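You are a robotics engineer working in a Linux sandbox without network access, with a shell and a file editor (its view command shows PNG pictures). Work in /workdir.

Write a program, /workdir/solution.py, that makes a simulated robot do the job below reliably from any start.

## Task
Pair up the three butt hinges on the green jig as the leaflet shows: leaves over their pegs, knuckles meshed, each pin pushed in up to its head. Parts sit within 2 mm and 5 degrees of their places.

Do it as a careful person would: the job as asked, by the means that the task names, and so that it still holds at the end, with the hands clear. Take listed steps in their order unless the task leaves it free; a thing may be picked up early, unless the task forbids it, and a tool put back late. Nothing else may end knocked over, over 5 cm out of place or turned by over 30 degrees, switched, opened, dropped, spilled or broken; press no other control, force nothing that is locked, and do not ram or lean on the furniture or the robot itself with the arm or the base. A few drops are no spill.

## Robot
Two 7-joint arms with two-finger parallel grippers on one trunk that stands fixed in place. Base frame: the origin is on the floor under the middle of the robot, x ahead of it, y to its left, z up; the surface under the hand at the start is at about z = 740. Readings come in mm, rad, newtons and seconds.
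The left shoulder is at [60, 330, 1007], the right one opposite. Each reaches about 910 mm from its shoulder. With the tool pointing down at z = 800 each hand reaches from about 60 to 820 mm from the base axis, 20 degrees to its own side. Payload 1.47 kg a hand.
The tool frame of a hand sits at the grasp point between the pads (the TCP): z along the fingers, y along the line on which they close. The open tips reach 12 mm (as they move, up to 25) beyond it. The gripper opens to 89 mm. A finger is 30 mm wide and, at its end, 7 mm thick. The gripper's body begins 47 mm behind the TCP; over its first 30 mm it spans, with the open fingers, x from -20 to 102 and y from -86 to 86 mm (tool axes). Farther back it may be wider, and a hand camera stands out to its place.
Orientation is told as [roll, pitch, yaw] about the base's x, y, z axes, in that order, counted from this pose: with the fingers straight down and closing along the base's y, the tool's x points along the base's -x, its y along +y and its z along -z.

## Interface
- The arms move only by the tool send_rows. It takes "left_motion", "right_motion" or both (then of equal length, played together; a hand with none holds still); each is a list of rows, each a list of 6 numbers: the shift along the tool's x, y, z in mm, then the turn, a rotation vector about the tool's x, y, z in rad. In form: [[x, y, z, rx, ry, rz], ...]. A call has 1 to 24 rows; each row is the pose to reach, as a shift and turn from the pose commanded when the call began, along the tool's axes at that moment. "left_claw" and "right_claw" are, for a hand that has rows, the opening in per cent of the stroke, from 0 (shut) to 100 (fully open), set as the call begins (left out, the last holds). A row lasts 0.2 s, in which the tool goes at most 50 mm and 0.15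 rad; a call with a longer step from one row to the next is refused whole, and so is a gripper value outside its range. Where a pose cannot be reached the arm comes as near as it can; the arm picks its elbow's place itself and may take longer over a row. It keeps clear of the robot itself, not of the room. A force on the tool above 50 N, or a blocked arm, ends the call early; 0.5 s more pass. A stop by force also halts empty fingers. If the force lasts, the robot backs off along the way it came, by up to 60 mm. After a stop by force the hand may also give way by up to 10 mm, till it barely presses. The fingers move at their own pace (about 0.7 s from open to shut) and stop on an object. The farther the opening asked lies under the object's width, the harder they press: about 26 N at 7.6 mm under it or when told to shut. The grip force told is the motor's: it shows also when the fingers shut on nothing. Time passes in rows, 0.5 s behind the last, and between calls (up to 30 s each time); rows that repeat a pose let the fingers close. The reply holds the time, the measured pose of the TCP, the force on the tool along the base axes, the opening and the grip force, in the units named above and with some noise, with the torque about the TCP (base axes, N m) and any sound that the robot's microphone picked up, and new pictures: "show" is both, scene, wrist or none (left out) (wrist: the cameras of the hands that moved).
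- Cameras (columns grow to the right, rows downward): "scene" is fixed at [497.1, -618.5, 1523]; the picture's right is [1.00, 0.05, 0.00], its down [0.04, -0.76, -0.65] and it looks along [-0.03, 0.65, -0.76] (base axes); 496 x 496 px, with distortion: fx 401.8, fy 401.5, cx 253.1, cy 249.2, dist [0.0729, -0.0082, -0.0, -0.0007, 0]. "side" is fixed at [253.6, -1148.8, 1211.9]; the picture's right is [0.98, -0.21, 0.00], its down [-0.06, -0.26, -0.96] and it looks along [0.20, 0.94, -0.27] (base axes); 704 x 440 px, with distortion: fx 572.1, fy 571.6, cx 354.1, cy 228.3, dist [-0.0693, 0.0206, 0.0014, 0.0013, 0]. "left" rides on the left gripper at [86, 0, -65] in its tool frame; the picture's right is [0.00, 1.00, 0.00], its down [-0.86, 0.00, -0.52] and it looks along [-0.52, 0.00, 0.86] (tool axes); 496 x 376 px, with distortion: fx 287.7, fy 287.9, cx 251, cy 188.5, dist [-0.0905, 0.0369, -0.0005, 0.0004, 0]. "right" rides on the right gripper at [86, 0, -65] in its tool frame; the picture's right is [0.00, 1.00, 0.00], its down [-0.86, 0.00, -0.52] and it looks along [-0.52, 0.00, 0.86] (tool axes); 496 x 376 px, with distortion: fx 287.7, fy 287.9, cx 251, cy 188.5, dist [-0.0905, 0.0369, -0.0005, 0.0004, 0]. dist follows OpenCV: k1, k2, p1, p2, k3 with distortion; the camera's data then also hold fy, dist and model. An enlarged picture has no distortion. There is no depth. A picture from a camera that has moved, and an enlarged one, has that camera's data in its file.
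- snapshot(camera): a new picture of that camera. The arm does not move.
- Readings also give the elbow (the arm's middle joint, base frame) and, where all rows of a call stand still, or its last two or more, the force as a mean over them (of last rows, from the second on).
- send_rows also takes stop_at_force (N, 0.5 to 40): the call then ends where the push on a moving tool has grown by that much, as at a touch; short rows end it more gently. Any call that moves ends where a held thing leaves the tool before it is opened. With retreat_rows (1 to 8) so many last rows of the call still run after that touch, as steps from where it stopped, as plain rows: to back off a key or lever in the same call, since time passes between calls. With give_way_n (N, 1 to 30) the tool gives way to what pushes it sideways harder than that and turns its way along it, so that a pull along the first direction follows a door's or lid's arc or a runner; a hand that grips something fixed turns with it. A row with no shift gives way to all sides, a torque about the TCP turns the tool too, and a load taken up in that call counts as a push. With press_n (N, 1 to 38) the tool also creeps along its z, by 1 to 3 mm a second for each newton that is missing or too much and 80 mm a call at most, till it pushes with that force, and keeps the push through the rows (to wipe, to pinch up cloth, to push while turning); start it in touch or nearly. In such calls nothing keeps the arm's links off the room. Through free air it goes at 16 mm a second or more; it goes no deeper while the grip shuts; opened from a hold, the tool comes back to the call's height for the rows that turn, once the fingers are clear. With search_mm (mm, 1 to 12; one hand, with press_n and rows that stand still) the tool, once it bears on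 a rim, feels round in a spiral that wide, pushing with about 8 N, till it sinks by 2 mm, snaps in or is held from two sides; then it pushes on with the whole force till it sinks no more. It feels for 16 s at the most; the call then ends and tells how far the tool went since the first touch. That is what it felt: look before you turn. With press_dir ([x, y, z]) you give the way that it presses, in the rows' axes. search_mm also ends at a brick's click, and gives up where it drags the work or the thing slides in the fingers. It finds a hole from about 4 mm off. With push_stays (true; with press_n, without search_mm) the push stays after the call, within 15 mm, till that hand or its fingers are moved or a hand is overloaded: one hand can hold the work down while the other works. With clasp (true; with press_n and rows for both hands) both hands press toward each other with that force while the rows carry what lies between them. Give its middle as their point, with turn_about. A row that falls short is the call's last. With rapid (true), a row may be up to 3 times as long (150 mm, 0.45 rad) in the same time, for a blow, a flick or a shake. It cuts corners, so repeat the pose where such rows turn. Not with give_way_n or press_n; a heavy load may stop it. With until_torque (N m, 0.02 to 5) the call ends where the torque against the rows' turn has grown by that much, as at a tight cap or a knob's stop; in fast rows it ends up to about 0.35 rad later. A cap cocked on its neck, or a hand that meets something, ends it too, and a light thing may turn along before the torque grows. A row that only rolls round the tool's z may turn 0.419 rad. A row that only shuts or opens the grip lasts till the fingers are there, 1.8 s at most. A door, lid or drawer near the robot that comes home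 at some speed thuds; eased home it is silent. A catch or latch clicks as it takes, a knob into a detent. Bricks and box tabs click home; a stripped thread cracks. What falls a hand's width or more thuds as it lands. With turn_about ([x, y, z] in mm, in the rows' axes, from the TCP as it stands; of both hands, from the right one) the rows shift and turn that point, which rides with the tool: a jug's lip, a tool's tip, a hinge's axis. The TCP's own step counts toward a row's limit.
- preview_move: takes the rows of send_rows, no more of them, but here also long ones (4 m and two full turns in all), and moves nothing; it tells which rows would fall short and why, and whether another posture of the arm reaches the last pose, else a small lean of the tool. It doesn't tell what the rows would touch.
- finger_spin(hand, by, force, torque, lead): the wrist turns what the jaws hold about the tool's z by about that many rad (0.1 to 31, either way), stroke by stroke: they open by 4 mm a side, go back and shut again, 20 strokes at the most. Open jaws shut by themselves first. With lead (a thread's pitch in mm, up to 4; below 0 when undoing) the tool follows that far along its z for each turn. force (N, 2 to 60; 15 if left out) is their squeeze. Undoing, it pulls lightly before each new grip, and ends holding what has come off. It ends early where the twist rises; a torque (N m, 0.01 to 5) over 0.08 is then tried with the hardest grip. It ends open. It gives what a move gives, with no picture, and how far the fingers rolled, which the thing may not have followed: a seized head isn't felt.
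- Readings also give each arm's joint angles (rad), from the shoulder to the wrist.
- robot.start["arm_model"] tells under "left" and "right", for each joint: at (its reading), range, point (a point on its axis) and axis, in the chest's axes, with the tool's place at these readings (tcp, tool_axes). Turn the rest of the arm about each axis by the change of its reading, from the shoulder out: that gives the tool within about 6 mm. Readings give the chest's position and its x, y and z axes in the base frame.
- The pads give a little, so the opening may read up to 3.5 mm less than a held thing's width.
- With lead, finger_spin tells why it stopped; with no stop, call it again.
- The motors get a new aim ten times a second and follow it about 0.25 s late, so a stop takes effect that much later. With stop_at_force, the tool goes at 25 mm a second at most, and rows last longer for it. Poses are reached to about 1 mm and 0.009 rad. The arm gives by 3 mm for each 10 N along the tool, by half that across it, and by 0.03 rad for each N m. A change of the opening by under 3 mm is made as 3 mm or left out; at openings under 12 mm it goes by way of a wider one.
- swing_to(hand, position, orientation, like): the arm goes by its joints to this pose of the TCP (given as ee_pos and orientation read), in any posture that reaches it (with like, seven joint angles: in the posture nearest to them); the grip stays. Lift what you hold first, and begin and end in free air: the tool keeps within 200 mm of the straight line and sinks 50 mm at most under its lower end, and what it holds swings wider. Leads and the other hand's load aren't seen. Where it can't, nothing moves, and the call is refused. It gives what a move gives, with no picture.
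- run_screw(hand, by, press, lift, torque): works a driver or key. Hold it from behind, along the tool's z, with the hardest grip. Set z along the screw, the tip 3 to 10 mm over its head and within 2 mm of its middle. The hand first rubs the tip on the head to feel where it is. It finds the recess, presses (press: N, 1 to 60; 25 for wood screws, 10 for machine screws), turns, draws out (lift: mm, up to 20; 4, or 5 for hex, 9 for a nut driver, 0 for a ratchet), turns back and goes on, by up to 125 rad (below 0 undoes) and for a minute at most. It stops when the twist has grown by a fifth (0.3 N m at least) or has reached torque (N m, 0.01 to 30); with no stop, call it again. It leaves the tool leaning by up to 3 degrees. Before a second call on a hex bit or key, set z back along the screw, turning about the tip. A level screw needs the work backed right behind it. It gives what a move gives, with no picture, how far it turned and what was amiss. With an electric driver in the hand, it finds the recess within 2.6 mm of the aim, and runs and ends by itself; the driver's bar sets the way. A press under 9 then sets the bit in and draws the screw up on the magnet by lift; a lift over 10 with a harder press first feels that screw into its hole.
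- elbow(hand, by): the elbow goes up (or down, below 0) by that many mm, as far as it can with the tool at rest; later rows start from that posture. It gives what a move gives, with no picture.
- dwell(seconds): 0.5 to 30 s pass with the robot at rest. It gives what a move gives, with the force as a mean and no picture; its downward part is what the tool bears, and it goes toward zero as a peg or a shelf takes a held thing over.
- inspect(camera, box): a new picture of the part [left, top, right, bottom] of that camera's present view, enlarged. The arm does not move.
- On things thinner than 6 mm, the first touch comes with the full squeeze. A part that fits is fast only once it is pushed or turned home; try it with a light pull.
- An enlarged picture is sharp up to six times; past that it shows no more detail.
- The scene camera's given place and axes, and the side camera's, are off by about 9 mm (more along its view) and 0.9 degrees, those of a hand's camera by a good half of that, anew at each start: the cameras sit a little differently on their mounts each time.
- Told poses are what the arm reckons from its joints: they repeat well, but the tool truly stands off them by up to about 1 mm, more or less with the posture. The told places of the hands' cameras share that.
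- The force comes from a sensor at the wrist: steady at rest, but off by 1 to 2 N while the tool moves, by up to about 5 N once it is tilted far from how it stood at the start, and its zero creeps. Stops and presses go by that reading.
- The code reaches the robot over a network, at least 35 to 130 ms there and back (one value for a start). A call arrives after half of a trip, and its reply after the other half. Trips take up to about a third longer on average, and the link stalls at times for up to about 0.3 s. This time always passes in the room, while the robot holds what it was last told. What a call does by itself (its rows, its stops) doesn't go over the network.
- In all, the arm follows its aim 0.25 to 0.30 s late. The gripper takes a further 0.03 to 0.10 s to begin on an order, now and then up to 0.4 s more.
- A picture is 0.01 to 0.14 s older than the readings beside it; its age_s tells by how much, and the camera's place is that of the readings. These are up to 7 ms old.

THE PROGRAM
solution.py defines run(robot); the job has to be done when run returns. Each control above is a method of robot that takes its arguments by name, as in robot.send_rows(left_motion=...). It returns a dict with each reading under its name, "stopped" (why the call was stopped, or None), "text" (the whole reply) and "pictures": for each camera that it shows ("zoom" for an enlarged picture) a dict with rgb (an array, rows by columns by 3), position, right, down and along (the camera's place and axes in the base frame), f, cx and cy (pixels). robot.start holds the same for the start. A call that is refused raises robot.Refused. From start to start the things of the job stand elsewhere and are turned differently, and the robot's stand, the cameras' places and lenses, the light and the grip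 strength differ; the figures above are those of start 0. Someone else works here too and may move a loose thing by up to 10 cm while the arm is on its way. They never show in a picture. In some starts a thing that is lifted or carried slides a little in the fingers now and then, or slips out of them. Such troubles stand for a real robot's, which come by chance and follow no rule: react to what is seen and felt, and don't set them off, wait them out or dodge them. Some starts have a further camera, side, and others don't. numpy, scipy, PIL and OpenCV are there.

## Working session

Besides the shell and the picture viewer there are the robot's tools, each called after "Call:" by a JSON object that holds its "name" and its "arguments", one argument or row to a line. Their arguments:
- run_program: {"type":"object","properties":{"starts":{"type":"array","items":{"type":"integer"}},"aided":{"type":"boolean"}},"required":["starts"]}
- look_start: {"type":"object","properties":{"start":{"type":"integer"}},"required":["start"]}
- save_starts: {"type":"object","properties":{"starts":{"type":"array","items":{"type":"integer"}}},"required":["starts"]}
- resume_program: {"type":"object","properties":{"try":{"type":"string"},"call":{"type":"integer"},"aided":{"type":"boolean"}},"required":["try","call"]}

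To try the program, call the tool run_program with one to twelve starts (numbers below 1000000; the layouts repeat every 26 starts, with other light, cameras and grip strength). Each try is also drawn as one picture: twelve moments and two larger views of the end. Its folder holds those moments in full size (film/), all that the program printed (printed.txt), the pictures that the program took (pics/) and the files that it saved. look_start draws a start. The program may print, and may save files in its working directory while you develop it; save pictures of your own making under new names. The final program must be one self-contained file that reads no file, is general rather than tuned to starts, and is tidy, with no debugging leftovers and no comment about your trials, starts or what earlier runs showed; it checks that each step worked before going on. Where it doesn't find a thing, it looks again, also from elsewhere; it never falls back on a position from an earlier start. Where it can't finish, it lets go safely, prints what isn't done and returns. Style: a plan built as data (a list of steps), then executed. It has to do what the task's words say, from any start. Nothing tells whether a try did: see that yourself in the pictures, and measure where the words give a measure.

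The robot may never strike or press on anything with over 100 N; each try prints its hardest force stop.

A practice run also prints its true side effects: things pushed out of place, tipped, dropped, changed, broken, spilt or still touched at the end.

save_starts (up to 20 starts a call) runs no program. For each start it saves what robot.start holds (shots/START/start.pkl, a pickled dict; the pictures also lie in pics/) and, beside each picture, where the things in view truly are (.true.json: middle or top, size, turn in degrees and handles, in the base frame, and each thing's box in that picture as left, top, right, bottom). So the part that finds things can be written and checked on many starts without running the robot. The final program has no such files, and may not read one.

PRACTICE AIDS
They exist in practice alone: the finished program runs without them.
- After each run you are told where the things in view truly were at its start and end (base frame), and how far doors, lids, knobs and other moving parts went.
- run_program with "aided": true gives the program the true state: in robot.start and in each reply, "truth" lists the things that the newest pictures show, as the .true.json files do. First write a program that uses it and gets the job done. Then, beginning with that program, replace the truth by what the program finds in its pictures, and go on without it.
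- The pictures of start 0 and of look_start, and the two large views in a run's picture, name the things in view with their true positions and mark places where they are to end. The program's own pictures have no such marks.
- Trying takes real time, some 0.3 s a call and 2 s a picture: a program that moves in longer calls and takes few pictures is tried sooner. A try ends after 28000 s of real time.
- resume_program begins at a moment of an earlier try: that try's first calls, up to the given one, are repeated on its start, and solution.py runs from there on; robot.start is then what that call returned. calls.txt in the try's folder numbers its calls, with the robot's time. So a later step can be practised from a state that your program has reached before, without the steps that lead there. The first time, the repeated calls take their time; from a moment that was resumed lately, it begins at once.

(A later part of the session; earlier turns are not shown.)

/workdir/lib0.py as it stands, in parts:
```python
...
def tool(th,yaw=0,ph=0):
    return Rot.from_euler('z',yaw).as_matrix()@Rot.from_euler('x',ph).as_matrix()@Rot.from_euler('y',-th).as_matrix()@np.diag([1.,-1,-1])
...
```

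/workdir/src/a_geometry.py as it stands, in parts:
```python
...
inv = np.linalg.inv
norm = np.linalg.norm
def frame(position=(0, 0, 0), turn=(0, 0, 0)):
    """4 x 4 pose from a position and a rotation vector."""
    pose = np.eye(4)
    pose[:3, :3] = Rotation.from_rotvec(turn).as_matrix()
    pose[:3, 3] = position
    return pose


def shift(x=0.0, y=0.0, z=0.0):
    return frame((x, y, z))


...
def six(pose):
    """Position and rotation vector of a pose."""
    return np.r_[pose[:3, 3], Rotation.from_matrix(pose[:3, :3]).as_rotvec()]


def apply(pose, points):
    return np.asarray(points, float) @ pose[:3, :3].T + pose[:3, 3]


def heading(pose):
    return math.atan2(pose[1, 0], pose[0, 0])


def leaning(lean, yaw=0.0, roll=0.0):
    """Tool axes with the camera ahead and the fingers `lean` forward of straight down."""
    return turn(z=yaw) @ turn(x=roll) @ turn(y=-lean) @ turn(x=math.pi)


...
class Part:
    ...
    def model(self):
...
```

Call:
{"name": "run_program", "arguments": {
  "starts": [0,1,2,3,5,8],
  "aided": true
}}

```text
start 0: the program ran to its end; ended at 35 s after 36 calls; force stops 0; side effects: none; picture: runs/008_start0/film.png
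truly, at the start (base frame, mm): steel three-knuckle leaf middle [378.0, 135.0, 768.0], turned 61.0 degrees; steel two-knuckle leaf middle [466.0, -189.0, 768.0], turned -123.0 degrees; steel button-head pin middle [690.0, -162.0, 765.0], turned -94.0 degrees; brass three-knuckle leaf middle [448.0, 260.0, 768.0], turned 61.0 degrees; brass two-knuckle leaf middle [426.0, -249.0, 768.0], turned -123.0 degrees; brass button-head pin middle [681.0, -212.0, 765.0], turned -94.0 degrees; black three-knuckle leaf middle [413.0, 198.0, 768.0], turned 61.0 degrees; black two-knuckle leaf middle [505.0, -129.0, 768.0], turned -123.0 degrees; black button-head pin middle [671.0, -261.0, 765.0], turned -94.0 degrees; parts board middle [466.0, -189.0, 751.0], turned -123.0 degrees; parts board middle [413.0, 198.0, 751.0], turned -119.0 degrees; pin cradle middle [678.0, -211.0, 752.0], turned -94.0 degrees
truly, at the end (base frame, mm): steel three-knuckle leaf middle [378.0, 135.0, 768.0], turned 61.0 degrees; steel two-knuckle leaf middle [466.0, -189.0, 768.0], turned -123.0 degrees; steel button-head pin middle [690.0, -162.0, 765.0], turned -94.0 degrees; brass three-knuckle leaf middle [448.0, 260.0, 768.0], turned 61.0 degrees; brass two-knuckle leaf middle [426.0, -249.0, 768.0], turned -123.0 degrees; brass button-head pin middle [681.0, -212.0, 765.0], turned -94.0 degrees; black three-knuckle leaf middle [413.0, 198.0, 768.0], turned 61.0 degrees; black two-knuckle leaf middle [505.0, -129.0, 768.0], turned -123.0 degrees; black button-head pin middle [671.0, -261.0, 765.0], turned -94.0 degrees; pin cradle middle [678.0, -211.0, 752.0], turned -94.0 degrees; parts board middle [413.0, 198.0, 751.0], turned -119.0 degrees; parts board middle [466.0, -189.0, 751.0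], turned -123.0 degrees; leaflet middle [885.0, -21.0, 873.0], turned -81.0 degrees; grooved roller middle [529.0, -500.0, 748.0], turned -90.0 degrees; grooved roller middle [599.0, -545.0, 748.0], turned -90.0 degrees; black slide block middle [689.0, -555.0, 754.0], turned -90.0 degrees
jig [675.98287585  37.58776127 770.        ]
 t 13.8 left [615.4, 111.1, 903.2] [0.005, 0.701, 2.542] F [0.5, 0.6, 0.4] T [-0.04, 0.1, -0.08] gap 88.9 0.0 None
    [0.152, 0.251, 0.309, 2.182, 1.004, 0.051, -1.164] [177.0, 296.1, 1278.1]
 t 15.9 left [583.6, 58.0, 900.7] [-0.003, 0.85, 3.135] F [-0.1, 0.8, 0.3] T [-0.07, 0.04, -0.09] gap 88.9 0.1 None
    [1.005, 0.476, -0.211, 1.963, 1.719, -0.508, -1.065] [165.9, 183.9, 1244.1]
 t 17.8 left [620.5, 93.7, 897.4] [0.003, 0.6, -2.833] F [-0.4, 0.4, 0.2] T [-0.03, -0.01, -0.03] gap 88.9 0.1 None
    [0.55, 0.733, 0.148, 1.299, 2.365, -0.887, -1.754] [256.1, 201.0, 1190.0]
 t 21.0 left [406.5, 205.9, 886.5] [-0.003, 0.4, 2.782] F [0.1, 0.4, 0.1] T [-0.05, 0.02, -0.03] gap 88.9 0.1 None
    [-1.176, 0.593, 1.922, 2.485, 2.033, -0.782, -2.007] [163.0, 449.0, 1259.9]
 t 25.9 right [615.3, -36.2, 901.2] [-0.007, 0.698, -2.546] F [0.3, -2.2, 0.5] T [0.23, 0.06, 0.19] gap 88.9 0.1 None
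    [0.646, 0.337, -0.077, 2.08, 0.934, 0.047, -0.934] [179.1, -245.0, 1266.1]
 t 28.0 right [582.7, 17.9, 900.6] [0.003, 0.857, -3.138] F [-0.2, -1.1, 1.4] T [0.11, 0.14, 0.13] gap 88.9 0.2 None
    [1.833, 0.953, -1.192, 2.056, 0.937, 0.15, 0.194] [42.0, -76.1, 1160.9]
 t 29.9 right [621.5, -18.7, 897.6] [0.007, 0.6, 2.846] F [-0.4, 0.0, 1.3] T [0.03, 0.04, 0.01] gap 88.9 0.1 None
    [1.651, 1.059, -1.316, 1.785, 0.815, 0.689, 0.475] [89.9, -64.9, 1138.9]
 t 32.4 right [459.5, -179.5, 887.0] [-0.002, 0.393, 2.735] F [0.0, 0.3, 0.7] T [-0.02, 0.03, 0.0] gap 88.9 0.0 None
    [2.224, 0.824, -1.74, 2.517, 0.848, 0.688, 0.281] [-26.0, -133.1, 1212.9]
 t 34.7 right [673.0, -211.1, 885.4] [0.005, 0.401, 3.095] F [0.0, -0.2, 0.6] T [0.02, 0.03, 0.02] gap 88.9 0.0 None
    [1.168, 0.709, -1.084, 1.88, 0.857, 0.63, -0.271] [185.0, -156.0, 1212.8]

start 1: the program ran to its end; ended at 34 s after 36 calls; force stops 0; side effects: none; picture: runs/008_start1/film.png
truly, at the start (base frame, mm): steel three-knuckle leaf middle [543.0, 152.0, 768.0], turned 82.0 degrees; steel two-knuckle leaf middle [578.0, -256.0, 768.0], turned -123.0 degrees; steel button-head pin middle [745.0, -251.0, 765.0], turned -90.0 degrees; brass three-knuckle leaf middle [564.0, 294.0, 768.0], turned 82.0 degrees; brass two-knuckle leaf middle [539.0, -317.0, 768.0], turned -123.0 degrees; brass button-head pin middle [739.0, -301.0, 765.0], turned -90.0 degrees; black three-knuckle leaf middle [554.0, 223.0, 768.0], turned 82.0 degrees; black two-knuckle leaf middle [617.0, -195.0, 768.0], turned -123.0 degrees; black button-head pin middle [733.0, -351.0, 765.0], turned -90.0 degrees; parts board middle [578.0, -256.0, 751.0], turned -123.0 degrees; parts board middle [554.0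, 223.0, 751.0], turned -98.0 degrees; pin cradle middle [737.0, -300.0, 752.0], turned -90.0 degrees; grooved roller middle [579.0, -550.0, 748.0], turned -90.0 degrees; grooved roller middle [649.0, -595.0, 748.0], turned -90.0 degrees; grooved roller middle [564.0, -625.0, 748.0], turned -90.0 degrees; black slide block middle [739.0, -605.0, 754.0], turned -90.0 degrees
truly, at the end (base frame, mm): steel three-knuckle leaf middle [543.0, 152.0, 768.0], turned 82.0 degrees; steel two-knuckle leaf middle [578.0, -256.0, 768.0], turned -123.0 degrees; steel button-head pin middle [745.0, -251.0, 765.0], turned -90.0 degrees; brass three-knuckle leaf middle [564.0, 294.0, 768.0], turned 82.0 degrees; brass two-knuckle leaf middle [539.0, -317.0, 768.0], turned -123.0 degrees; brass button-head pin middle [739.0, -301.0, 765.0], turned -90.0 degrees; black three-knuckle leaf middle [554.0, 223.0, 768.0], turned 82.0 degrees; black two-knuckle leaf middle [617.0, -195.0, 768.0], turned -123.0 degrees; black button-head pin middle [733.0, -351.0, 765.0], turned -90.0 degrees; pin cradle middle [737.0, -300.0, 752.0], turned -90.0 degrees; parts board middle [554.0, 223.0, 751.0], turned -98.0 degrees; parts board middle [578.0, -256.0, 751.0], turned -123.0 degrees; leaflet middle [937.0, -78.0, 873.0], turned -95.0 degrees; grooved roller middle [579.0, -550.0, 748.0], turned -90.0 degrees; black slide block middle [739.0, -605.0, 754.0], turned -90.0 degrees; grooved roller middle [649.0, -595.0, 748.0], turned -90.0 degrees
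jig [727.82763761  -6.05807801 770.        ]
 t 14.1 left [666.9, 67.9, 902.9] [0.005, 0.698, 2.548] F [-0.3, 0.1, 0.3] T [-0.01, -0.02, -0.01] gap 88.8 0.0 None
    [0.003, 0.442, 0.419, 2.023, 0.068, 0.031, -0.337] [229.0, 308.0, 1250.9]
 t 16.1 left [635.8, 14.3, 900.7] [0.004, 0.854, -3.14] F [-0.3, -0.4, 1.4] T [0.04, 0.08, -0.01] gap 88.8 0.1 None
    [1.518, 0.756, -1.0, 2.04, 0.379, -0.003, 0.497] [116.1, 111.2, 1200.9]
 t 18.1 left [671.7, 50.0, 897.5] [0.0, 0.6, -2.841] F [-0.3, -0.1, 0.3] T [0.02, -0.02, 0.0] gap 88.8 0.0 None
    [1.353, 0.827, -1.021, 1.724, 0.403, 0.532, 0.644] [155.0, 111.2, 1185.0]
 t 20.3 left [546.2, 225.0, 887.1] [-0.003, 0.396, 3.04] F [-0.3, -0.1, 0.2] T [0.01, -0.03, 0.0] gap 88.8 0.0 None
    [1.646, 0.037, -1.426, 2.442, -0.051, 0.3, 0.175] [110.1, 308.0, 1300.0]
 t 25.5 right [666.4, -80.2, 901.9] [0.004, 0.702, -2.542] F [0.1, -0.3, 0.3] T [0.02, 0.04, 0.06] gap 88.8 0.1 None
    [0.942, 0.476, -0.567, 1.915, 1.29, 0.309, -1.244] [185.0, -206.0, 1247.0]
 t 27.6 right [635.2, -26.5, 902.0] [-0.002, 0.848, 3.141] F [0.2, -0.2, 0.5] T [0.02, 0.08, 0.04] gap 88.8 0.1 None
    [1.623, 0.908, -1.107, 1.972, 1.101, 0.122, -0.084] [94.0, -83.1, 1168.7]
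 t 29.2 right [671.8, -61.7, 896.4] [0.003, 0.6, 2.845] F [0.1, -0.2, 0.4] T [0.0, 0.04, 0.02] gap 88.8 0.1 None
    [1.478, 1.073, -1.279, 1.707, 0.883, 0.674, 0.346] [134.1, -70.8, 1133.9]
 t 31.4 right [572.6, -247.6, 887.6] [-0.002, 0.398, 2.737] F [0.2, -0.3, 0.3] T [0.03, 0.05, 0.02] gap 88.8 0.0 None
    [1.635, 0.768, -1.48, 2.239, 0.913, 0.654, 0.023] [99.1, -120.1, 1213.9]
 t 33.5 right [731.2, -300.4, 884.3] [-0.002, 0.403, 3.14] F [0.0, -0.3, 0.2] T [0.04, 0.0, 0.03] gap 88.8 0.1 None
    [0.857, 0.826, -1.031, 1.663, 1.004, 0.757, -0.534] [247.0, -183.0, 1186.0]

start 2: the program ran to its end; ended at 35 s after 36 calls; force stops 0; side effects: none; picture: runs/008_start2/film.png
truly, at the start (base frame, mm): steel three-knuckle leaf middle [535.0, 74.0, 768.0], turned 111.0 degrees; steel two-knuckle leaf middle [490.0, -315.0, 768.0], turned -124.0 degrees; steel button-head pin middle [692.0, -271.0, 765.0], turned -81.0 degrees; brass three-knuckle leaf middle [485.0, 208.0, 768.0], turned 111.0 degrees; brass two-knuckle leaf middle [450.0, -374.0, 768.0], turned -124.0 degrees; brass button-head pin middle [694.0, -321.0, 765.0], turned -81.0 degrees; black three-knuckle leaf middle [510.0, 141.0, 768.0], turned 111.0 degrees; black two-knuckle leaf middle [531.0, -255.0, 768.0], turned -124.0 degrees; black button-head pin middle [696.0, -372.0, 765.0], turned -81.0 degrees; parts board middle [510.0, 141.0, 751.0], turned -69.0 degrees; parts board middle [490.0, -315.0, 751.0], turned -124.0 degrees
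truly, at the end (base frame, mm): steel three-knuckle leaf middle [535.0, 74.0, 768.0], turned 111.0 degrees; steel two-knuckle leaf middle [490.0, -315.0, 768.0], turned -124.0 degrees; steel button-head pin middle [692.0, -271.0, 765.0], turned -81.0 degrees; brass three-knuckle leaf middle [485.0, 208.0, 768.0], turned 111.0 degrees; brass two-knuckle leaf middle [450.0, -374.0, 768.0], turned -124.0 degrees; brass button-head pin middle [694.0, -321.0, 765.0], turned -81.0 degrees; black three-knuckle leaf middle [510.0, 141.0, 768.0], turned 111.0 degrees; black two-knuckle leaf middle [531.0, -255.0, 768.0], turned -124.0 degrees; black button-head pin middle [696.0, -372.0, 765.0], turned -81.0 degrees; pin cradle middle [692.0, -321.0, 752.0], turned -81.0 degrees; parts board middle [490.0, -315.0, 751.0], turned -124.0 degrees; grooved roller middle [529.0, -550.0, 748.0], turned -90.0 degrees; black slide block middle [689.0, -605.0, 754.0], turned -90.0 degrees; grooved roller middle [599.0, -595.0, 748.0], turned -90.0 degrees; grooved roller middle [514.0, -625.0, 748.0], turned -90.0 degrees; parts board middle [510.0, 141.0, 751.0], turned -69.0 degrees
jig [674.93422856  -6.22330494 770.        ]
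 t 14.1 left [614.6, 68.3, 903.1] [0.0, 0.7, 2.548] F [0.2, 0.0, 0.1] T [0.02, 0.01, -0.01] gap 88.8 0.0 None
    [-0.061, 0.318, 0.497, 2.224, -0.002, -0.049, -0.232] [197.0, 313.1, 1271.1]
 t 16.2 left [581.6, 13.9, 900.6] [0.0, 0.853, 3.138] F [0.2, -0.2, -0.1] T [0.05, -0.01, 0.04] gap 88.8 0.0 None
    [1.763, 0.749, -1.127, 2.197, 0.536, -0.012, 0.428] [64.8, 108.9, 1206.0]
 t 18.1 left [620.1, 50.1, 897.7] [0.004, 0.598, -2.843] F [0.2, -0.2, -0.3] T [0.05, 0.0, 0.04] gap 88.8 0.1 None
    [1.59, 0.82, -1.178, 1.915, 0.525, 0.508, 0.585] [104.1, 101.0, 1192.0]
 t 20.1 left [502.3, 134.2, 887.1] [-0.007, 0.399, -2.887] F [0.1, -0.1, 0.2] T [0.03, 0.03, 0.02] gap 88.8 0.0 None
    [2.051, 0.504, -1.552, 2.388, 0.449, 0.497, 0.461] [41.0, 179.0, 1263.0]
 t 25.7 right [614.0, -81.3, 900.2] [-0.003, 0.7, -2.544] F [0.7, 0.3, 2.5] T [-0.14, 0.27, 0.03] gap 88.8 0.0 None
    [0.969, 0.325, -0.497, 2.098, 1.328, 0.192, -1.304] [158.0, -231.0, 1270.0]
 t 27.8 right [582.1, -25.9, 901.3] [0.009, 0.848, -3.135] F [1.5, 0.8, 1.9] T [-0.04, 0.36, -0.09] gap 88.8 0.0 None
    [1.838, 0.911, -1.206, 2.128, 1.176, 0.122, -0.087] [43.0, -82.9, 1172.2]
 t 29.5 right [619.8, -62.8, 897.9] [0.0, 0.599, 2.839] F [1.4, 0.6, 0.9] T [-0.02, 0.26, -0.08] gap 88.8 0.2 None
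    [1.679, 1.058, -1.367, 1.902, 0.934, 0.658, 0.325] [83.1, -65.1, 1140.9]
 t 32.0 right [484.4, -306.0, 886.2] [-0.004, 0.398, 2.727] F [1.3, 0.3, 0.4] T [0.0, 0.21, -0.04] gap 88.8 0.1 None
    [1.974, 0.75, -1.791, 2.58, 0.977, 0.606, -0.134] [31.9, -134.1, 1228.9]
 t 34.4 right [686.1, -323.8, 885.3] [0.003, 0.398, -3.032] F [0.7, 0.4, 1.4] T [-0.03, 0.18, -0.01] gap 88.8 0.0 None
    [0.899, 0.66, -1.03, 1.868, 0.981, 0.684, -0.74] [219.8, -201.1, 1221.9]

start 3: the program ran to its end; ended at 28 s after 36 calls; force stops 0; side effects: none; picture: runs/008_start3/film.png
truly, at the start (base frame, mm): steel three-knuckle leaf middle [472.0, 322.0, 768.0], turned 53.0 degrees; steel two-knuckle leaf middle [422.0, -161.0, 768.0], turned -107.0 degrees; steel button-head pin middle [701.0, -157.0, 765.0], turned -84.0 degrees; brass three-knuckle leaf middle [559.0, 437.0, 768.0], turned 53.0 degrees; brass two-knuckle leaf middle [402.0, -230.0, 768.0], turned -107.0 degrees; brass button-head pin middle [701.0, -208.0, 765.0], turned -84.0 degrees; black three-knuckle leaf middle [515.0, 380.0, 768.0], turned 53.0 degrees; black two-knuckle leaf middle [443.0, -92.0, 768.0], turned -107.0 degrees; black button-head pin middle [700.0, -258.0, 765.0], turned -84.0 degrees; brass wire guide middle [509.0, -685.0, 756.0], turned -90.0 degrees; grooved roller middle [519.0, -600.0, 748.0], turned -90.0 degrees; brass wire guide middle [509.0, -780.0, 756.0], turned -90.0 degrees; grooved roller middle [514.0, -525.0, 748.0], turned -90.0 degrees; grooved roller middle [604.0, -575.0, 748.0], turned -90.0 degrees; parts board middle [515.0, 380.0, 751.0], turned -127.0 degrees; grooved roller middle [599.0, -495.0, 748.0], turned -90.0 degrees
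truly, at the end (base frame, mm): steel three-knuckle leaf middle [472.0, 322.0, 768.0], turned 53.0 degrees; steel two-knuckle leaf middle [422.0, -161.0, 768.0], turned -107.0 degrees; steel button-head pin middle [701.0, -157.0, 765.0], turned -84.0 degrees; brass three-knuckle leaf middle [559.0, 437.0, 768.0], turned 53.0 degrees; brass two-knuckle leaf middle [402.0, -230.0, 768.0], turned -107.0 degrees; brass button-head pin middle [701.0, -208.0, 765.0], turned -84.0 degrees; black three-knuckle leaf middle [515.0, 380.0, 768.0], turned 53.0 degrees; black two-knuckle leaf middle [443.0, -92.0, 768.0], turned -107.0 degrees; black button-head pin middle [700.0, -258.0, 765.0], turned -84.0 degrees; parts board middle [422.0, -161.0, 751.0], turned -107.0 degrees; parts board middle [515.0, 380.0, 751.0], turned -127.0 degrees; grooved roller middle [529.0, -450.0, 748.0], turned -90.0 degrees; grooved roller middle [514.0, -525.0, 748.0], turned -90.0 degrees; pin cradle middle [699.0, -207.0, 752.0], turned -84.0 degrees; grooved roller middle [599.0, -495.0, 748.0], turned -90.0 degrees
jig [672.78509275  87.82903523 770.        ]
 t 13.8 left [612.4, 163.7, 901.3] [-0.003, 0.702, 2.548] F [0.0, -0.1, 0.1] T [0.02, 0.0, 0.01] gap 88.8 0.1 None
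    [0.237, 0.194, 0.12, 2.215, 1.22, 0.14, -1.414] [163.2, 298.9, 1284.0]
 t 16.3 left [580.1, 108.1, 900.9] [0.0, 0.843, 3.136] F [0.0, 0.1, -0.2] T [0.0, -0.02, -0.03] gap 88.8 0.1 None
    [0.058, 0.478, 0.77, 2.143, 1.353, -0.803, -0.984] [226.0, 284.1, 1250.1]
 t 18.0 left [617.4, 144.3, 897.1] [-0.002, 0.604, -2.841] F [-0.2, 0.0, -0.1] T [0.0, -0.04, -0.01] gap 88.8 0.0 None
    [0.052, 0.73, 0.778, 1.566, 1.887, -1.009, -1.506] [281.0, 281.0, 1201.0]
 t 20.3 left [508.3, 389.8, 888.1] [0.004, 0.401, 2.688] F [-0.2, -0.1, -0.2] T [0.02, -0.04, 0.01] gap 88.8 0.1 None
    [-1.339, 0.862, 1.581, 2.042, 2.154, -0.881, -2.953] [161.9, 534.0, 1198.1]
 t 23.4 right [419.6, -260.0, 1059.8] [0.001, 0.001, -1.024] F [-0.4, -0.1, 0.4] T [0.02, -0.05, 0.0] gap 88.8 0.1 None
    [-2.257, -1.801, 0.426, 1.957, 1.279, 2.709, 3.058] [263.8, -115.0, 986.9]
 t 24.3 right [419.6, -260.0, 1059.8] [0.001, 0.001, -1.024] F [-0.2, -0.1, 0.3] T [0.02, -0.02, 0.0] gap 88.8 0.1 None
    [-2.257, -1.801, 0.426, 1.957, 1.279, 2.709, 3.058] [263.8, -115.0, 986.9]
 t 25.2 right [419.6, -260.0, 1059.8] [0.001, 0.001, -1.024] F [-0.3, 0.2, 0.2] T [-0.03, -0.03, 0.0] gap 88.8 0.1 None
    [-2.257, -1.801, 0.426, 1.957, 1.279, 2.709, 3.058] [263.8, -115.0, 986.9]
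 t 26.2 right [419.6, -260.0, 1059.8] [0.001, 0.001, -1.024] F [-0.4, -0.1, 0.3] T [0.02, -0.06, 0.0] gap 88.8 0.1 None
    [-2.257, -1.801, 0.426, 1.957, 1.279, 2.709, 3.058] [263.8, -115.0, 986.9]
 t 27.4 right [419.6, -260.0, 1059.8] [0.001, 0.001, -1.024] F [-0.5, -0.2, 0.2] T [0.03, -0.06, 0.0] gap 88.8 0.1 None
    [-2.257, -1.801, 0.426, 1.957, 1.279, 2.709, 3.058] [263.8, -115.0, 986.9]

start 5: the program ran to its end; ended at 27 s after 36 calls; force stops 0; side effects: none; picture: runs/008_start5/film.png
truly, at the start (base frame, mm): steel three-knuckle leaf middle [700.0, 321.0, 768.0], turned 70.0 degrees; steel two-knuckle leaf middle [600.0, -262.0, 768.0], turned -66.0 degrees; steel button-head pin middle [754.0, -176.0, 765.0], turned -90.0 degrees; brass three-knuckle leaf middle [749.0, 457.0, 768.0], turned 70.0 degrees; brass two-knuckle leaf middle [630.0, -328.0, 768.0], turned -66.0 degrees; brass button-head pin middle [749.0, -226.0, 765.0], turned -90.0 degrees; black three-knuckle leaf middle [724.0, 389.0, 768.0], turned 70.0 degrees; black two-knuckle leaf middle [571.0, -197.0, 768.0], turned -66.0 degrees; black button-head pin middle [743.0, -276.0, 765.0], turned -90.0 degrees; grooved roller middle [614.0, -575.0, 748.0], turned -90.0 degrees; grooved roller middle [619.0, -650.0, 748.0], turned -90.0 degrees; brass wire guide middle [609.0, -735.0, 756.0], turned -90.0 degrees; grooved roller middle [629.0, -500.0, 748.0], turned -90.0 degrees; brass wire guide middle [609.0, -830.0, 756.0], turned -90.0 degrees; grooved roller middle [699.0, -545.0, 748.0], turned -90.0 degrees
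truly, at the end (base frame, mm): steel three-knuckle leaf middle [700.0, 321.0, 768.0], turned 70.0 degrees; steel two-knuckle leaf middle [600.0, -262.0, 768.0], turned -66.0 degrees; steel button-head pin middle [754.0, -176.0, 765.0], turned -90.0 degrees; brass three-knuckle leaf middle [749.0, 457.0, 768.0], turned 70.0 degrees; brass two-knuckle leaf middle [630.0, -328.0, 768.0], turned -66.0 degrees; brass button-head pin middle [749.0, -226.0, 765.0], turned -90.0 degrees; black three-knuckle leaf middle [724.0, 389.0, 768.0], turned 70.0 degrees; black two-knuckle leaf middle [571.0, -197.0, 768.0], turned -66.0 degrees; black button-head pin middle [743.0, -276.0, 765.0], turned -90.0 degrees; parts board middle [600.0, -262.0, 751.0], turned -66.0 degrees; grooved roller middle [629.0, -500.0, 748.0], turned -90.0 degrees
jig [780.27718003  47.13730427 770.        ]
 t 13.6 left [719.1, 122.0, 902.1] [-0.002, 0.702, 2.543] F [-0.3, 1.1, -0.4] T [-0.14, -0.07, -0.08] gap 88.7 0.2 None
    [0.211, 0.499, 0.127, 1.824, 0.733, 0.194, -0.976] [240.8, 284.9, 1239.1]
 t 15.6 left [687.6, 67.0, 901.1] [-0.003, 0.85, 3.137] F [0.3, 0.9, -0.4] T [-0.08, -0.02, -0.1] gap 88.7 0.1 None
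    [1.297, 0.768, -0.869, 1.915, 0.812, -0.007, -0.023] [160.0, 121.3, 1194.1]
 t 17.4 left [725.2, 103.3, 896.8] [-0.002, 0.602, -2.847] F [0.1, 0.5, -0.2] T [-0.04, -0.02, -0.04] gap 88.7 0.2 None
    [1.227, 0.976, -1.096, 1.595, 0.71, 0.588, 0.358] [190.0, 105.1, 1150.9]
 t 19.8 left [714.9, 394.6, 886.6] [0.006, 0.4, 2.908] F [0.5, 0.7, 0.2] T [-0.08, 0.06, -0.05] gap 88.7 0.1 None
    [0.482, 0.62, -0.735, 1.71, 0.859, 0.719, -0.911] [254.9, 268.1, 1222.9]
 t 23.2 right [420.5, -259.9, 1059.8] [-0.002, -0.003, -1.018] F [0.0, -0.2, 0.0] T [0.04, -0.01, 0.0] gap 88.7 0.1 None
    [-2.243, -1.798, 0.436, 1.957, 1.278, 2.693, 3.06] [261.9, -111.9, 988.0]
 t 24.0 right [420.5, -259.8, 1059.8] [-0.002, -0.003, -1.018] F [-0.1, -0.2, -0.2] T [0.03, -0.03, 0.0] gap 88.7 0.0 None
    [-2.243, -1.798, 0.436, 1.957, 1.278, 2.693, 3.06] [261.9, -111.9, 988.0]
 t 24.9 right [420.5, -259.8, 1059.8] [-0.002, -0.003, -1.018] F [-0.1, -0.2, 0.0] T [0.03, -0.03, 0.0] gap 88.7 0.2 None
    [-2.243, -1.798, 0.436, 1.957, 1.278, 2.693, 3.06] [261.9, -111.9, 988.0]
 t 25.7 right [420.5, -259.9, 1059.8] [-0.002, -0.003, -1.018] F [-0.2, -0.2, 0.0] T [0.04, -0.05, 0.0] gap 88.7 0.1 None
    [-2.243, -1.798, 0.436, 1.957, 1.278, 2.693, 3.06] [261.9, -111.9, 988.0]
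 t 26.6 right [420.5, -259.8, 1059.8] [-0.002, -0.003, -1.018] F [-0.2, -0.1, 0.2] T [0.03, -0.04, 0.0] gap 88.7 0.0 None
    [-2.243, -1.798, 0.436, 1.957, 1.278, 2.693, 3.06] [261.9, -111.9, 988.0]

start 8: the program ran to its end; ended at 31 s after 36 calls; force stops 0; side effects: none; picture: runs/008_start8/film.png
truly, at the start (base frame, mm): steel three-knuckle leaf middle [697.0, 195.0, 768.0], turned 90.0 degrees; steel two-knuckle leaf middle [577.0, -351.0, 768.0], turned -75.0 degrees; steel button-head pin middle [734.0, -266.0, 765.0], turned -83.0 degrees; brass three-knuckle leaf middle [696.0, 339.0, 768.0], turned 90.0 degrees; brass two-knuckle leaf middle [596.0, -421.0, 768.0], turned -75.0 degrees; brass button-head pin middle [734.0, -317.0, 765.0], turned -83.0 degrees; black three-knuckle leaf middle [696.0, 267.0, 768.0], turned 90.0 degrees; black two-knuckle leaf middle [558.0, -282.0, 768.0], turned -75.0 degrees; black button-head pin middle [735.0, -367.0, 765.0], turned -83.0 degrees; grooved roller middle [564.0, -675.0, 748.0], turned -90.0 degrees; grooved roller middle [579.0, -600.0, 748.0], turned -90.0 degrees; grooved roller middle [569.0, -750.0, 748.0], turned -90.0 degrees; parts board middle [696.0, 267.0, 751.0], turned -90.0 degrees; grooved roller middle [649.0, -645.0, 748.0], turned -90.0 degrees; grooved roller middle [654.0, -725.0, 748.0], turned -90.0 degrees
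truly, at the end (base frame, mm): steel three-knuckle leaf middle [697.0, 195.0, 768.0], turned 90.0 degrees; steel two-knuckle leaf middle [577.0, -351.0, 768.0], turned -75.0 degrees; steel button-head pin middle [734.0, -266.0, 765.0], turned -83.0 degrees; brass three-knuckle leaf middle [696.0, 339.0, 768.0], turned 90.0 degrees; brass two-knuckle leaf middle [596.0, -421.0, 768.0], turned -75.0 degrees; brass button-head pin middle [734.0, -317.0, 765.0], turned -83.0 degrees; black three-knuckle leaf middle [696.0, 267.0, 768.0], turned 90.0 degrees; black two-knuckle leaf middle [558.0, -282.0, 768.0], turned -75.0 degrees; black button-head pin middle [735.0, -367.0, 765.0], turned -83.0 degrees; parts board middle [696.0, 267.0, 751.0], turned -90.0 degrees; parts board middle [577.0, -351.0, 751.0], turned -75.0 degrees; pin cradle middle [732.0, -316.0, 752.0], turned -83.0 degrees
jig [719.04079233 -62.01338538 770.        ]
 t 15.9 left [658.7, 12.8, 900.9] [0.0, 0.7, 2.545] F [0.4, 0.2, -0.2] T [0.03, 0.01, -0.05] gap 88.9 0.0 None
    [0.265, 0.468, 0.23, 1.96, 0.003, 0.031, -0.166] [228.2, 272.0, 1246.0]
 t 18.6 left [625.6, -41.2, 901.3] [0.002, 0.85, 3.136] F [0.6, 0.4, 0.1] T [0.01, 0.04, -0.02] gap 88.9 0.1 None
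    [1.468, 0.717, -0.951, 1.93, -0.29, 0.105, 1.121] [124.9, 119.9, 1208.1]
 t 20.5 left [663.5, -6.7, 897.7] [-0.002, 0.604, -2.838] F [0.2, 0.1, 0.4] T [-0.02, 0.03, 0.04] gap 88.9 0.0 None
    [1.169, 0.723, -0.712, 1.599, -0.08, 0.597, 1.04] [179.1, 138.0, 1200.8]
 t 23.0 left [688.4, 267.4, 886.9] [0.004, 0.4, -3.14] F [0.3, -0.1, 0.1] T [0.02, 0.02, 0.02] gap 88.9 0.1 None
    [0.412, 0.412, -0.325, 1.915, 0.18, 0.443, -0.007] [216.1, 279.9, 1256.0]
 t 26.2 right [420.6, -260.5, 1060.6] [0.005, 0.002, -1.023] F [-0.2, 0.0, 0.1] T [0.0, -0.03, 0.0] gap 88.9 0.0 None
    [-2.246, -1.794, 0.435, 1.957, 1.281, 2.698, 3.067] [261.8, -112.9, 988.0]
 t 27.1 right [420.6, -260.5, 1060.6] [0.005, 0.002, -1.023] F [-0.2, -0.1, 0.0] T [0.0, -0.02, 0.0] gap 88.9 0.0 None
    [-2.246, -1.794, 0.435, 1.957, 1.281, 2.698, 3.067] [261.8, -112.9, 988.0]
 t 28.0 right [420.6, -260.5, 1060.6] [0.005, 0.002, -1.023] F [-0.2, -0.2, 0.1] T [0.02, -0.03, 0.01] gap 88.9 0.1 None
    [-2.246, -1.794, 0.435, 1.957, 1.281, 2.697, 3.067] [261.8, -112.9, 988.0]
 t 28.9 right [420.6, -260.4, 1060.6] [0.005, 0.002, -1.023] F [-0.3, -0.2, -0.1] T [0.03, -0.04, 0.01] gap 88.9 0.0 None
    [-2.246, -1.794, 0.435, 1.957, 1.281, 2.698, 3.067] [261.8, -112.9, 988.0]
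 t 30.2 right [420.6, -260.4, 1060.6] [0.005, 0.002, -1.023] F [-0.3, -0.3, 0.0] T [0.04, -0.05, 0.01] gap 88.9 0.0 None
    [-2.246, -1.794, 0.435, 1.957, 1.281, 2.698, 3.067] [261.8, -112.9, 988.0]
```

```bash
cd /workdir; cat > src/b_arm.py <<'E'
# ---------------------------------------------------------------- the arm's kinematics

class Kinematics:
    """One arm as a chain of joint axes, used to choose postures with the elbow up."""

    def __init__(self, model, chest):
        self.at = np.array(model["at"])
        self.limits = np.array(model["range"]).T
        self.axes = np.array(model["axis"])
        self.points = np.array(model["point"]) + chest
        self.tool = frame(np.array(model["tcp"]) + chest)
        self.tool[:3, :3] = Rotation.from_matrix(np.array(model["tool_axes"]).T).as_matrix()
        self.shoulder = self.points[0]

    def forward(self, angles):
        """The tool's pose, and a point and the axis of each joint."""
        pose, points, axes = np.eye(4), [], []
        for point, axis, rotation in zip(self.points, self.axes,
                                         Rotation.from_rotvec(self.axes * (angles - self.at)[:, None]).as_matrix()):
            points.append(apply(pose, point))
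            axes.append(pose[:3, :3] @ axis)
            step = np.eye(4)
            step[:3, :3], step[:3, 3] = rotation, point - rotation @ point
            pose = pose @ step
        return pose @ self.tool, np.array(points), np.array(axes)

    def stretch(self, pose):
        """Distance from the shoulder to the wrist with the tool at this pose."""
        x, y, z = apply(inv(pose), self.shoulder)
        return math.hypot(math.hypot(x, y) - WRIST_OFFSET, z + WRIST_TO_TCP)

    def posture(self, pose):
        """Joint angles for the pose with the elbow up and the wrist unflipped, or None."""
        x, y = pose[:2, 3] - self.shoulder[:2]
        bearing = math.atan2(y, x) * self.axes[0, 2]
        angles = np.array([bearing, 0.2, 0, 2.0, 0, 0.8, bearing - heading(pose) * self.axes[0, 2]])
        ease = np.array([0, 0, 1.0, 0, 0.3, 0, 0])
        for _ in range(80):
            now, points, axes = self.forward(angles)
            error = np.r_[(pose[:3, 3] - now[:3, 3]) / 300, six(pose @ inv(now))[3:]]
            jacobian = np.vstack([np.cross(axes, now[:3, 3] - points).T / 300, axes.T])
            step = np.linalg.lstsq(np.vstack([300 * jacobian, np.diag(ease), np.eye(7)]),
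                                   np.r_[300 * error, -ease * angles, np.zeros(7)], rcond=None)[0]
            angles = np.clip(angles + step * min(1, 0.3 / norm(step)), self.limits[0] + 0.1, self.limits[1] - 0.1)
            if norm(step) < 2e-3:
                break
        return angles if norm(error) < 3e-3 else None


WRIST_OFFSET, WRIST_TO_TCP = 76.0, 247.0
E
cat src/a_geometry.py src/b_arm.py > core.py; cat > t1.py <<'E'
from core import *
import pickle,time
np.set_printoptions(precision=2,suppress=True,linewidth=200)
for s in range(13):
    d=pickle.load(open(f'shots/{s}/start.pkl','rb'));print(s,d['left_joint angles'],d['right_joint angles'],d['right_elbow'])
d=pickle.load(open(f'shots/3/start.pkl','rb'))
K={h:Kinematics(d['arm_model'][h],d['chest position']) for h in('left','right')}
for h,p,yaw in(('left',(378,135),-29),('left',(378,135),30),('left',(559,437),-37),('left',(749,457),-20),('left',(741,-60),0),('right',(393,-303),-18),('right',(450,-374),-34),('right',(596,-421),15),('right',(670,212),0),('right',(735,106),0)):
    for th in (10,20,30,40):
        s=1 if h=='left' else -1
        T=shift(*p,764)@leaning(np.radians(th),np.radians(yaw),-s*.14)@shift(16,0,-23)
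        t=time.time();q=K[h].posture(T);t=time.time()-t
        print(h,p,yaw,th,round(K[h].stretch(T)),q,None if q is None else K[h].forward(q)[1][[3,5]].round(0).tolist())
E
python3 t1.py
```

```text
0 [0.737, -0.248, -0.075, 1.962, -0.017, 1.428, -2.475] [1.419, -0.525, -0.817, 2.058, -0.38, 1.47, -2.428] [80.0, -451.0, 1278.2]
1 [0.565, -0.106, -0.059, 2.065, -0.007, 1.183, -2.632] [1.963, -0.724, -1.524, 1.688, -0.724, 1.513, -2.635] [182.0, -488.1, 1227.8]
2 [0.428, 0.075, 0.209, 1.859, -0.016, 1.211, -2.498] [1.272, -0.799, -0.695, 2.162, -0.478, 1.639, -2.431] [38.1, -514.0, 1240.0]
3 [0.675, -0.293, -0.262, 2.204, -0.079, 1.222, -2.691] [-0.656, 0.133, -0.056, 1.752, 0.007, 1.257, 2.428] [129.9, -388.0, 1290.9]
4 [0.572, -0.101, -0.054, 1.984, -0.003, 1.258, -2.62] [1.161, -0.688, -0.855, 2.278, -0.51, 1.386, -2.604] [33.1, -492.2, 1255.2]
5 [1.23, -0.325, -0.702, 2.077, -0.215, 1.319, -2.534] [-0.918, -0.267, 0.143, 2.142, 0.042, 1.264, 2.351] [49.0, -304.0, 1302.9]
6 [0.681, -0.298, -0.26, 2.149, -0.079, 1.281, -2.688] [1.133, -0.494, -0.445, 2.072, -0.206, 1.524, -2.398] [39.0, -426.9, 1288.0]
7 [0.695, -0.255, -0.244, 2.047, -0.063, 1.344, -2.67] [1.484, -0.426, -0.878, 2.032, -0.328, 1.4, -2.431] [92.0, -424.0, 1287.9]
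8 [0.92, -0.143, -0.389, 1.937, -0.056, 1.335, -2.595] [-0.686, -0.262, -0.201, 2.189, -0.054, 1.21, 2.281] [33.1, -321.2, 1303.0]
9 [0.684, -0.3, -0.26, 2.117, -0.079, 1.318, -2.688] [1.361, -0.627, -0.796, 2.166, -0.435, 1.459, -2.419] [67.1, -477.0, 1266.1]
10 [0.869, -0.272, -0.195, 2.033, -0.056, 1.375, -2.454] [-1.148, -0.679, 0.953, 2.241, 0.55, 1.37, 2.702] [32.9, -165.9, 1253.9]
11 [0.494, -0.061, 0.044, 2.0, 0.005, 1.201, -2.604] [1.07, -0.621, -0.723, 2.175, -0.396, 1.468, -2.649] [24.0, -468.1, 1268.0]
12 [1.45, -0.592, -1.045, 2.117, -0.515, 1.377, -2.546] [1.497, -0.4, -0.894, 2.028, -0.314, 1.381, -2.435] [94.9, -416.0, 1290.2]
left (378, 135) -29 10 267 [ 0.54  0.02  0.    2.69  0.48  0.29 -0.4 ] [[109.0, 301.0, 1299.0], [294.0, 189.0, 1022.0]]
left (378, 135) -29 20 225 [ 0.68  0.   -0.    2.74  1.17  0.08 -0.96] [[102.0, 297.0, 1300.0], [261.0, 169.0, 1014.0]]
left (378, 135) -29 30 190 [ 0.67  0.03 -0.02  2.62  2.35  0.07 -2.16] [[108.0, 293.0, 1298.0], [291.0, 153.0, 1033.0]]
left (378, 135) -29 40 171 [ 0.54 -0.03  0.01  2.71  2.83  0.26 -2.72] [[98.0, 307.0, 1301.0], [286.0, 192.0, 1027.0]]
left (378, 135) 30 10 251 [ 0.5  -0.02 -0.    2.75 -0.37  0.21  1.39] [[102.0, 307.0, 1301.0], [284.0, 209.0, 1017.0]]
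left (378, 135) 30 20 235 [ 0.5  -0.02  0.    2.73 -1.05  0.26  2.05] [[100.0, 308.0, 1301.0], [288.0, 203.0, 1023.0]]
left (378, 135) 30 30 226 [ 0.63 -0.02  0.    2.71 -1.36  0.43  2.45] [[98.0, 302.0, 1301.0], [274.0, 174.0, 1026.0]]
left (378, 135) 30 40 226 [ 0.79  0.02  0.    2.71 -1.46  0.64  2.69] [[101.0, 289.0, 1299.0], [249.0, 141.0, 1018.0]]
left (559, 437) -37 10 445 [-0.29  0.43  0.02  2.03  0.33  0.71 -1.16] [[224.0, 377.0, 1251.0], [491.0, 448.0, 1034.0]]
left (559, 437) -37 20 418 [-0.34  0.39  0.03  2.12  0.62  0.63 -1.43] [[212.0, 381.0, 1258.0], [466.0, 458.0, 1027.0]]
left (559, 437) -37 30 395 [-0.38  0.38  0.04  2.17  0.94  0.62 -1.75] [[206.0, 387.0, 1260.0], [448.0, 471.0, 1020.0]]
left (559, 437) -37 40 377 [-0.44  0.38  0.04  2.2   1.23  0.69 -2.04] [[203.0, 396.0, 1260.0], [431.0, 491.0, 1010.0]]
left (749, 457) -20 10 619 [-0.25  1.03  0.02  1.01  0.22  1.04 -0.68] [[330.0, 398.0, 1113.0], [661.0, 477.0, 1026.0]]
left (749, 457) -20 20 581 [-0.28  0.89  0.04  1.31  0.4   0.77 -0.85] [[311.0, 400.0, 1150.0], [624.0, 478.0, 1012.0]]
left (749, 457) -20 30 548 [-0.31  0.82  0.07  1.49  0.69  0.57 -1.12] [[299.0, 403.0, 1169.0], [596.0, 474.0, 997.0]]
left (749, 457) -20 40 521 [-0.33  0.78  0.08  1.59  1.09  0.48 -1.51] [[292.0, 404.0, 1178.0], [578.0, 471.0, 986.0]]
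left (741, -60) 0 10 665 None None
left (741, -60) 0 20 629 [ 0.53  1.15 -0.01  0.9  -0.07  0.73  0.6 ] [[310.0, 185.0, 1080.0], [605.0, 15.0, 993.0]]
left (741, -60) 0 30 598 [ 0.56  1.03 -0.05  1.19 -0.29  0.43  0.82] [[297.0, 184.0, 1113.0], [575.0, 25.0, 970.0]]
left (741, -60) 0 40 575 [ 0.59  0.99 -0.11  1.31 -0.74  0.24  1.29] [[290.0, 182.0, 1124.0], [563.0, 41.0, 955.0]]
right (393, -303) -18 10 217 [ 0.1  -0.11 -0.02  2.87  0.33  0.18  0.1 ] [[79.0, -329.0, 1304.0], [279.0, -311.0, 1016.0]]
right (393, -303) -18 20 179 [ 0.02 -0.12  0.05  3.01 -0.   -0.12  0.41] [[76.0, -327.0, 1304.0], [238.0, -318.0, 993.0]]
right (393, -303) -18 30 150 None None
right (393, -303) -18 40 136 None None
right (450, -374) -34 10 274 [-0.13  0.05  0.01  2.68  0.22  0.2   0.28] [[126.0, -338.0, 1297.0], [333.0, -363.0, 1014.0]]
right (450, -374) -34 20 237 [-0.27  0.05 -0.03  2.74 -0.92 -0.03  1.25] [[125.0, -349.0, 1297.0], [308.0, -406.0, 1002.0]]
right (450, -374) -34 30 208 [-0.26  0.07  0.03  2.58 -2.23  0.08  2.6 ] [[130.0, -348.0, 1296.0], [353.0, -402.0, 1030.0]]
right (450, -374) -34 40 191 [-0.12  0.02  0.    2.68 -2.42  0.31  2.91] [[117.0, -336.0, 1299.0], [333.0, -361.0, 1023.0]]
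right (596, -421) 15 10 458 [-0.24  0.48  0.03  1.97  0.33  0.62 -0.73] [[237.0, -372.0, 1242.0], [509.0, -430.0, 1027.0]]
right (596, -421) 15 20 419 [-0.26  0.42  0.05  2.11  0.65  0.44 -1.03] [[223.0, -370.0, 1253.0], [478.0, -421.0, 1016.0]]
right (596, -421) 15 30 384 [-0.25  0.4   0.05  2.17  1.16  0.35 -1.5 ] [[217.0, -367.0, 1257.0], [464.0, -413.0, 1011.0]]
right (596, -421) 15 40 357 [-0.25  0.38  0.03  2.2   1.67  0.4  -1.99] [[214.0, -368.0, 1259.0], [454.0, -422.0, 1008.0]]
right (670, 212) 0 10 694 None None
right (670, 212) 0 20 663 None None
right (670, 212) 0 30 638 [ 0.79  1.25 -0.04  0.76 -0.36  0.7   1.05] [[269.0, -123.0, 1050.0], [516.0, 116.0, 975.0]]
right (670, 212) 0 40 618 [ 0.82  1.16 -0.08  0.98 -0.7   0.53  1.4 ] [[260.0, -120.0, 1077.0], [499.0, 109.0, 960.0]]
right (735, 106) 0 10 683 None None
right (735, 106) 0 20 648 [ 0.59  1.37 -0.01  0.48 -0.09  0.92  0.65] [[308.0, -166.0, 1014.0], [601.0, 27.0, 993.0]]
right (735, 106) 0 30 619 [ 0.62  1.12 -0.04  1.   -0.3   0.53  0.87] [[295.0, -166.0, 1086.0], [572.0, 18.0, 971.0]]
right (735, 106) 0 40 596 [ 0.65  1.07 -0.1   1.17 -0.7   0.34  1.28] [[288.0, -164.0, 1103.0], [557.0, 6.0, 955.0]]
```

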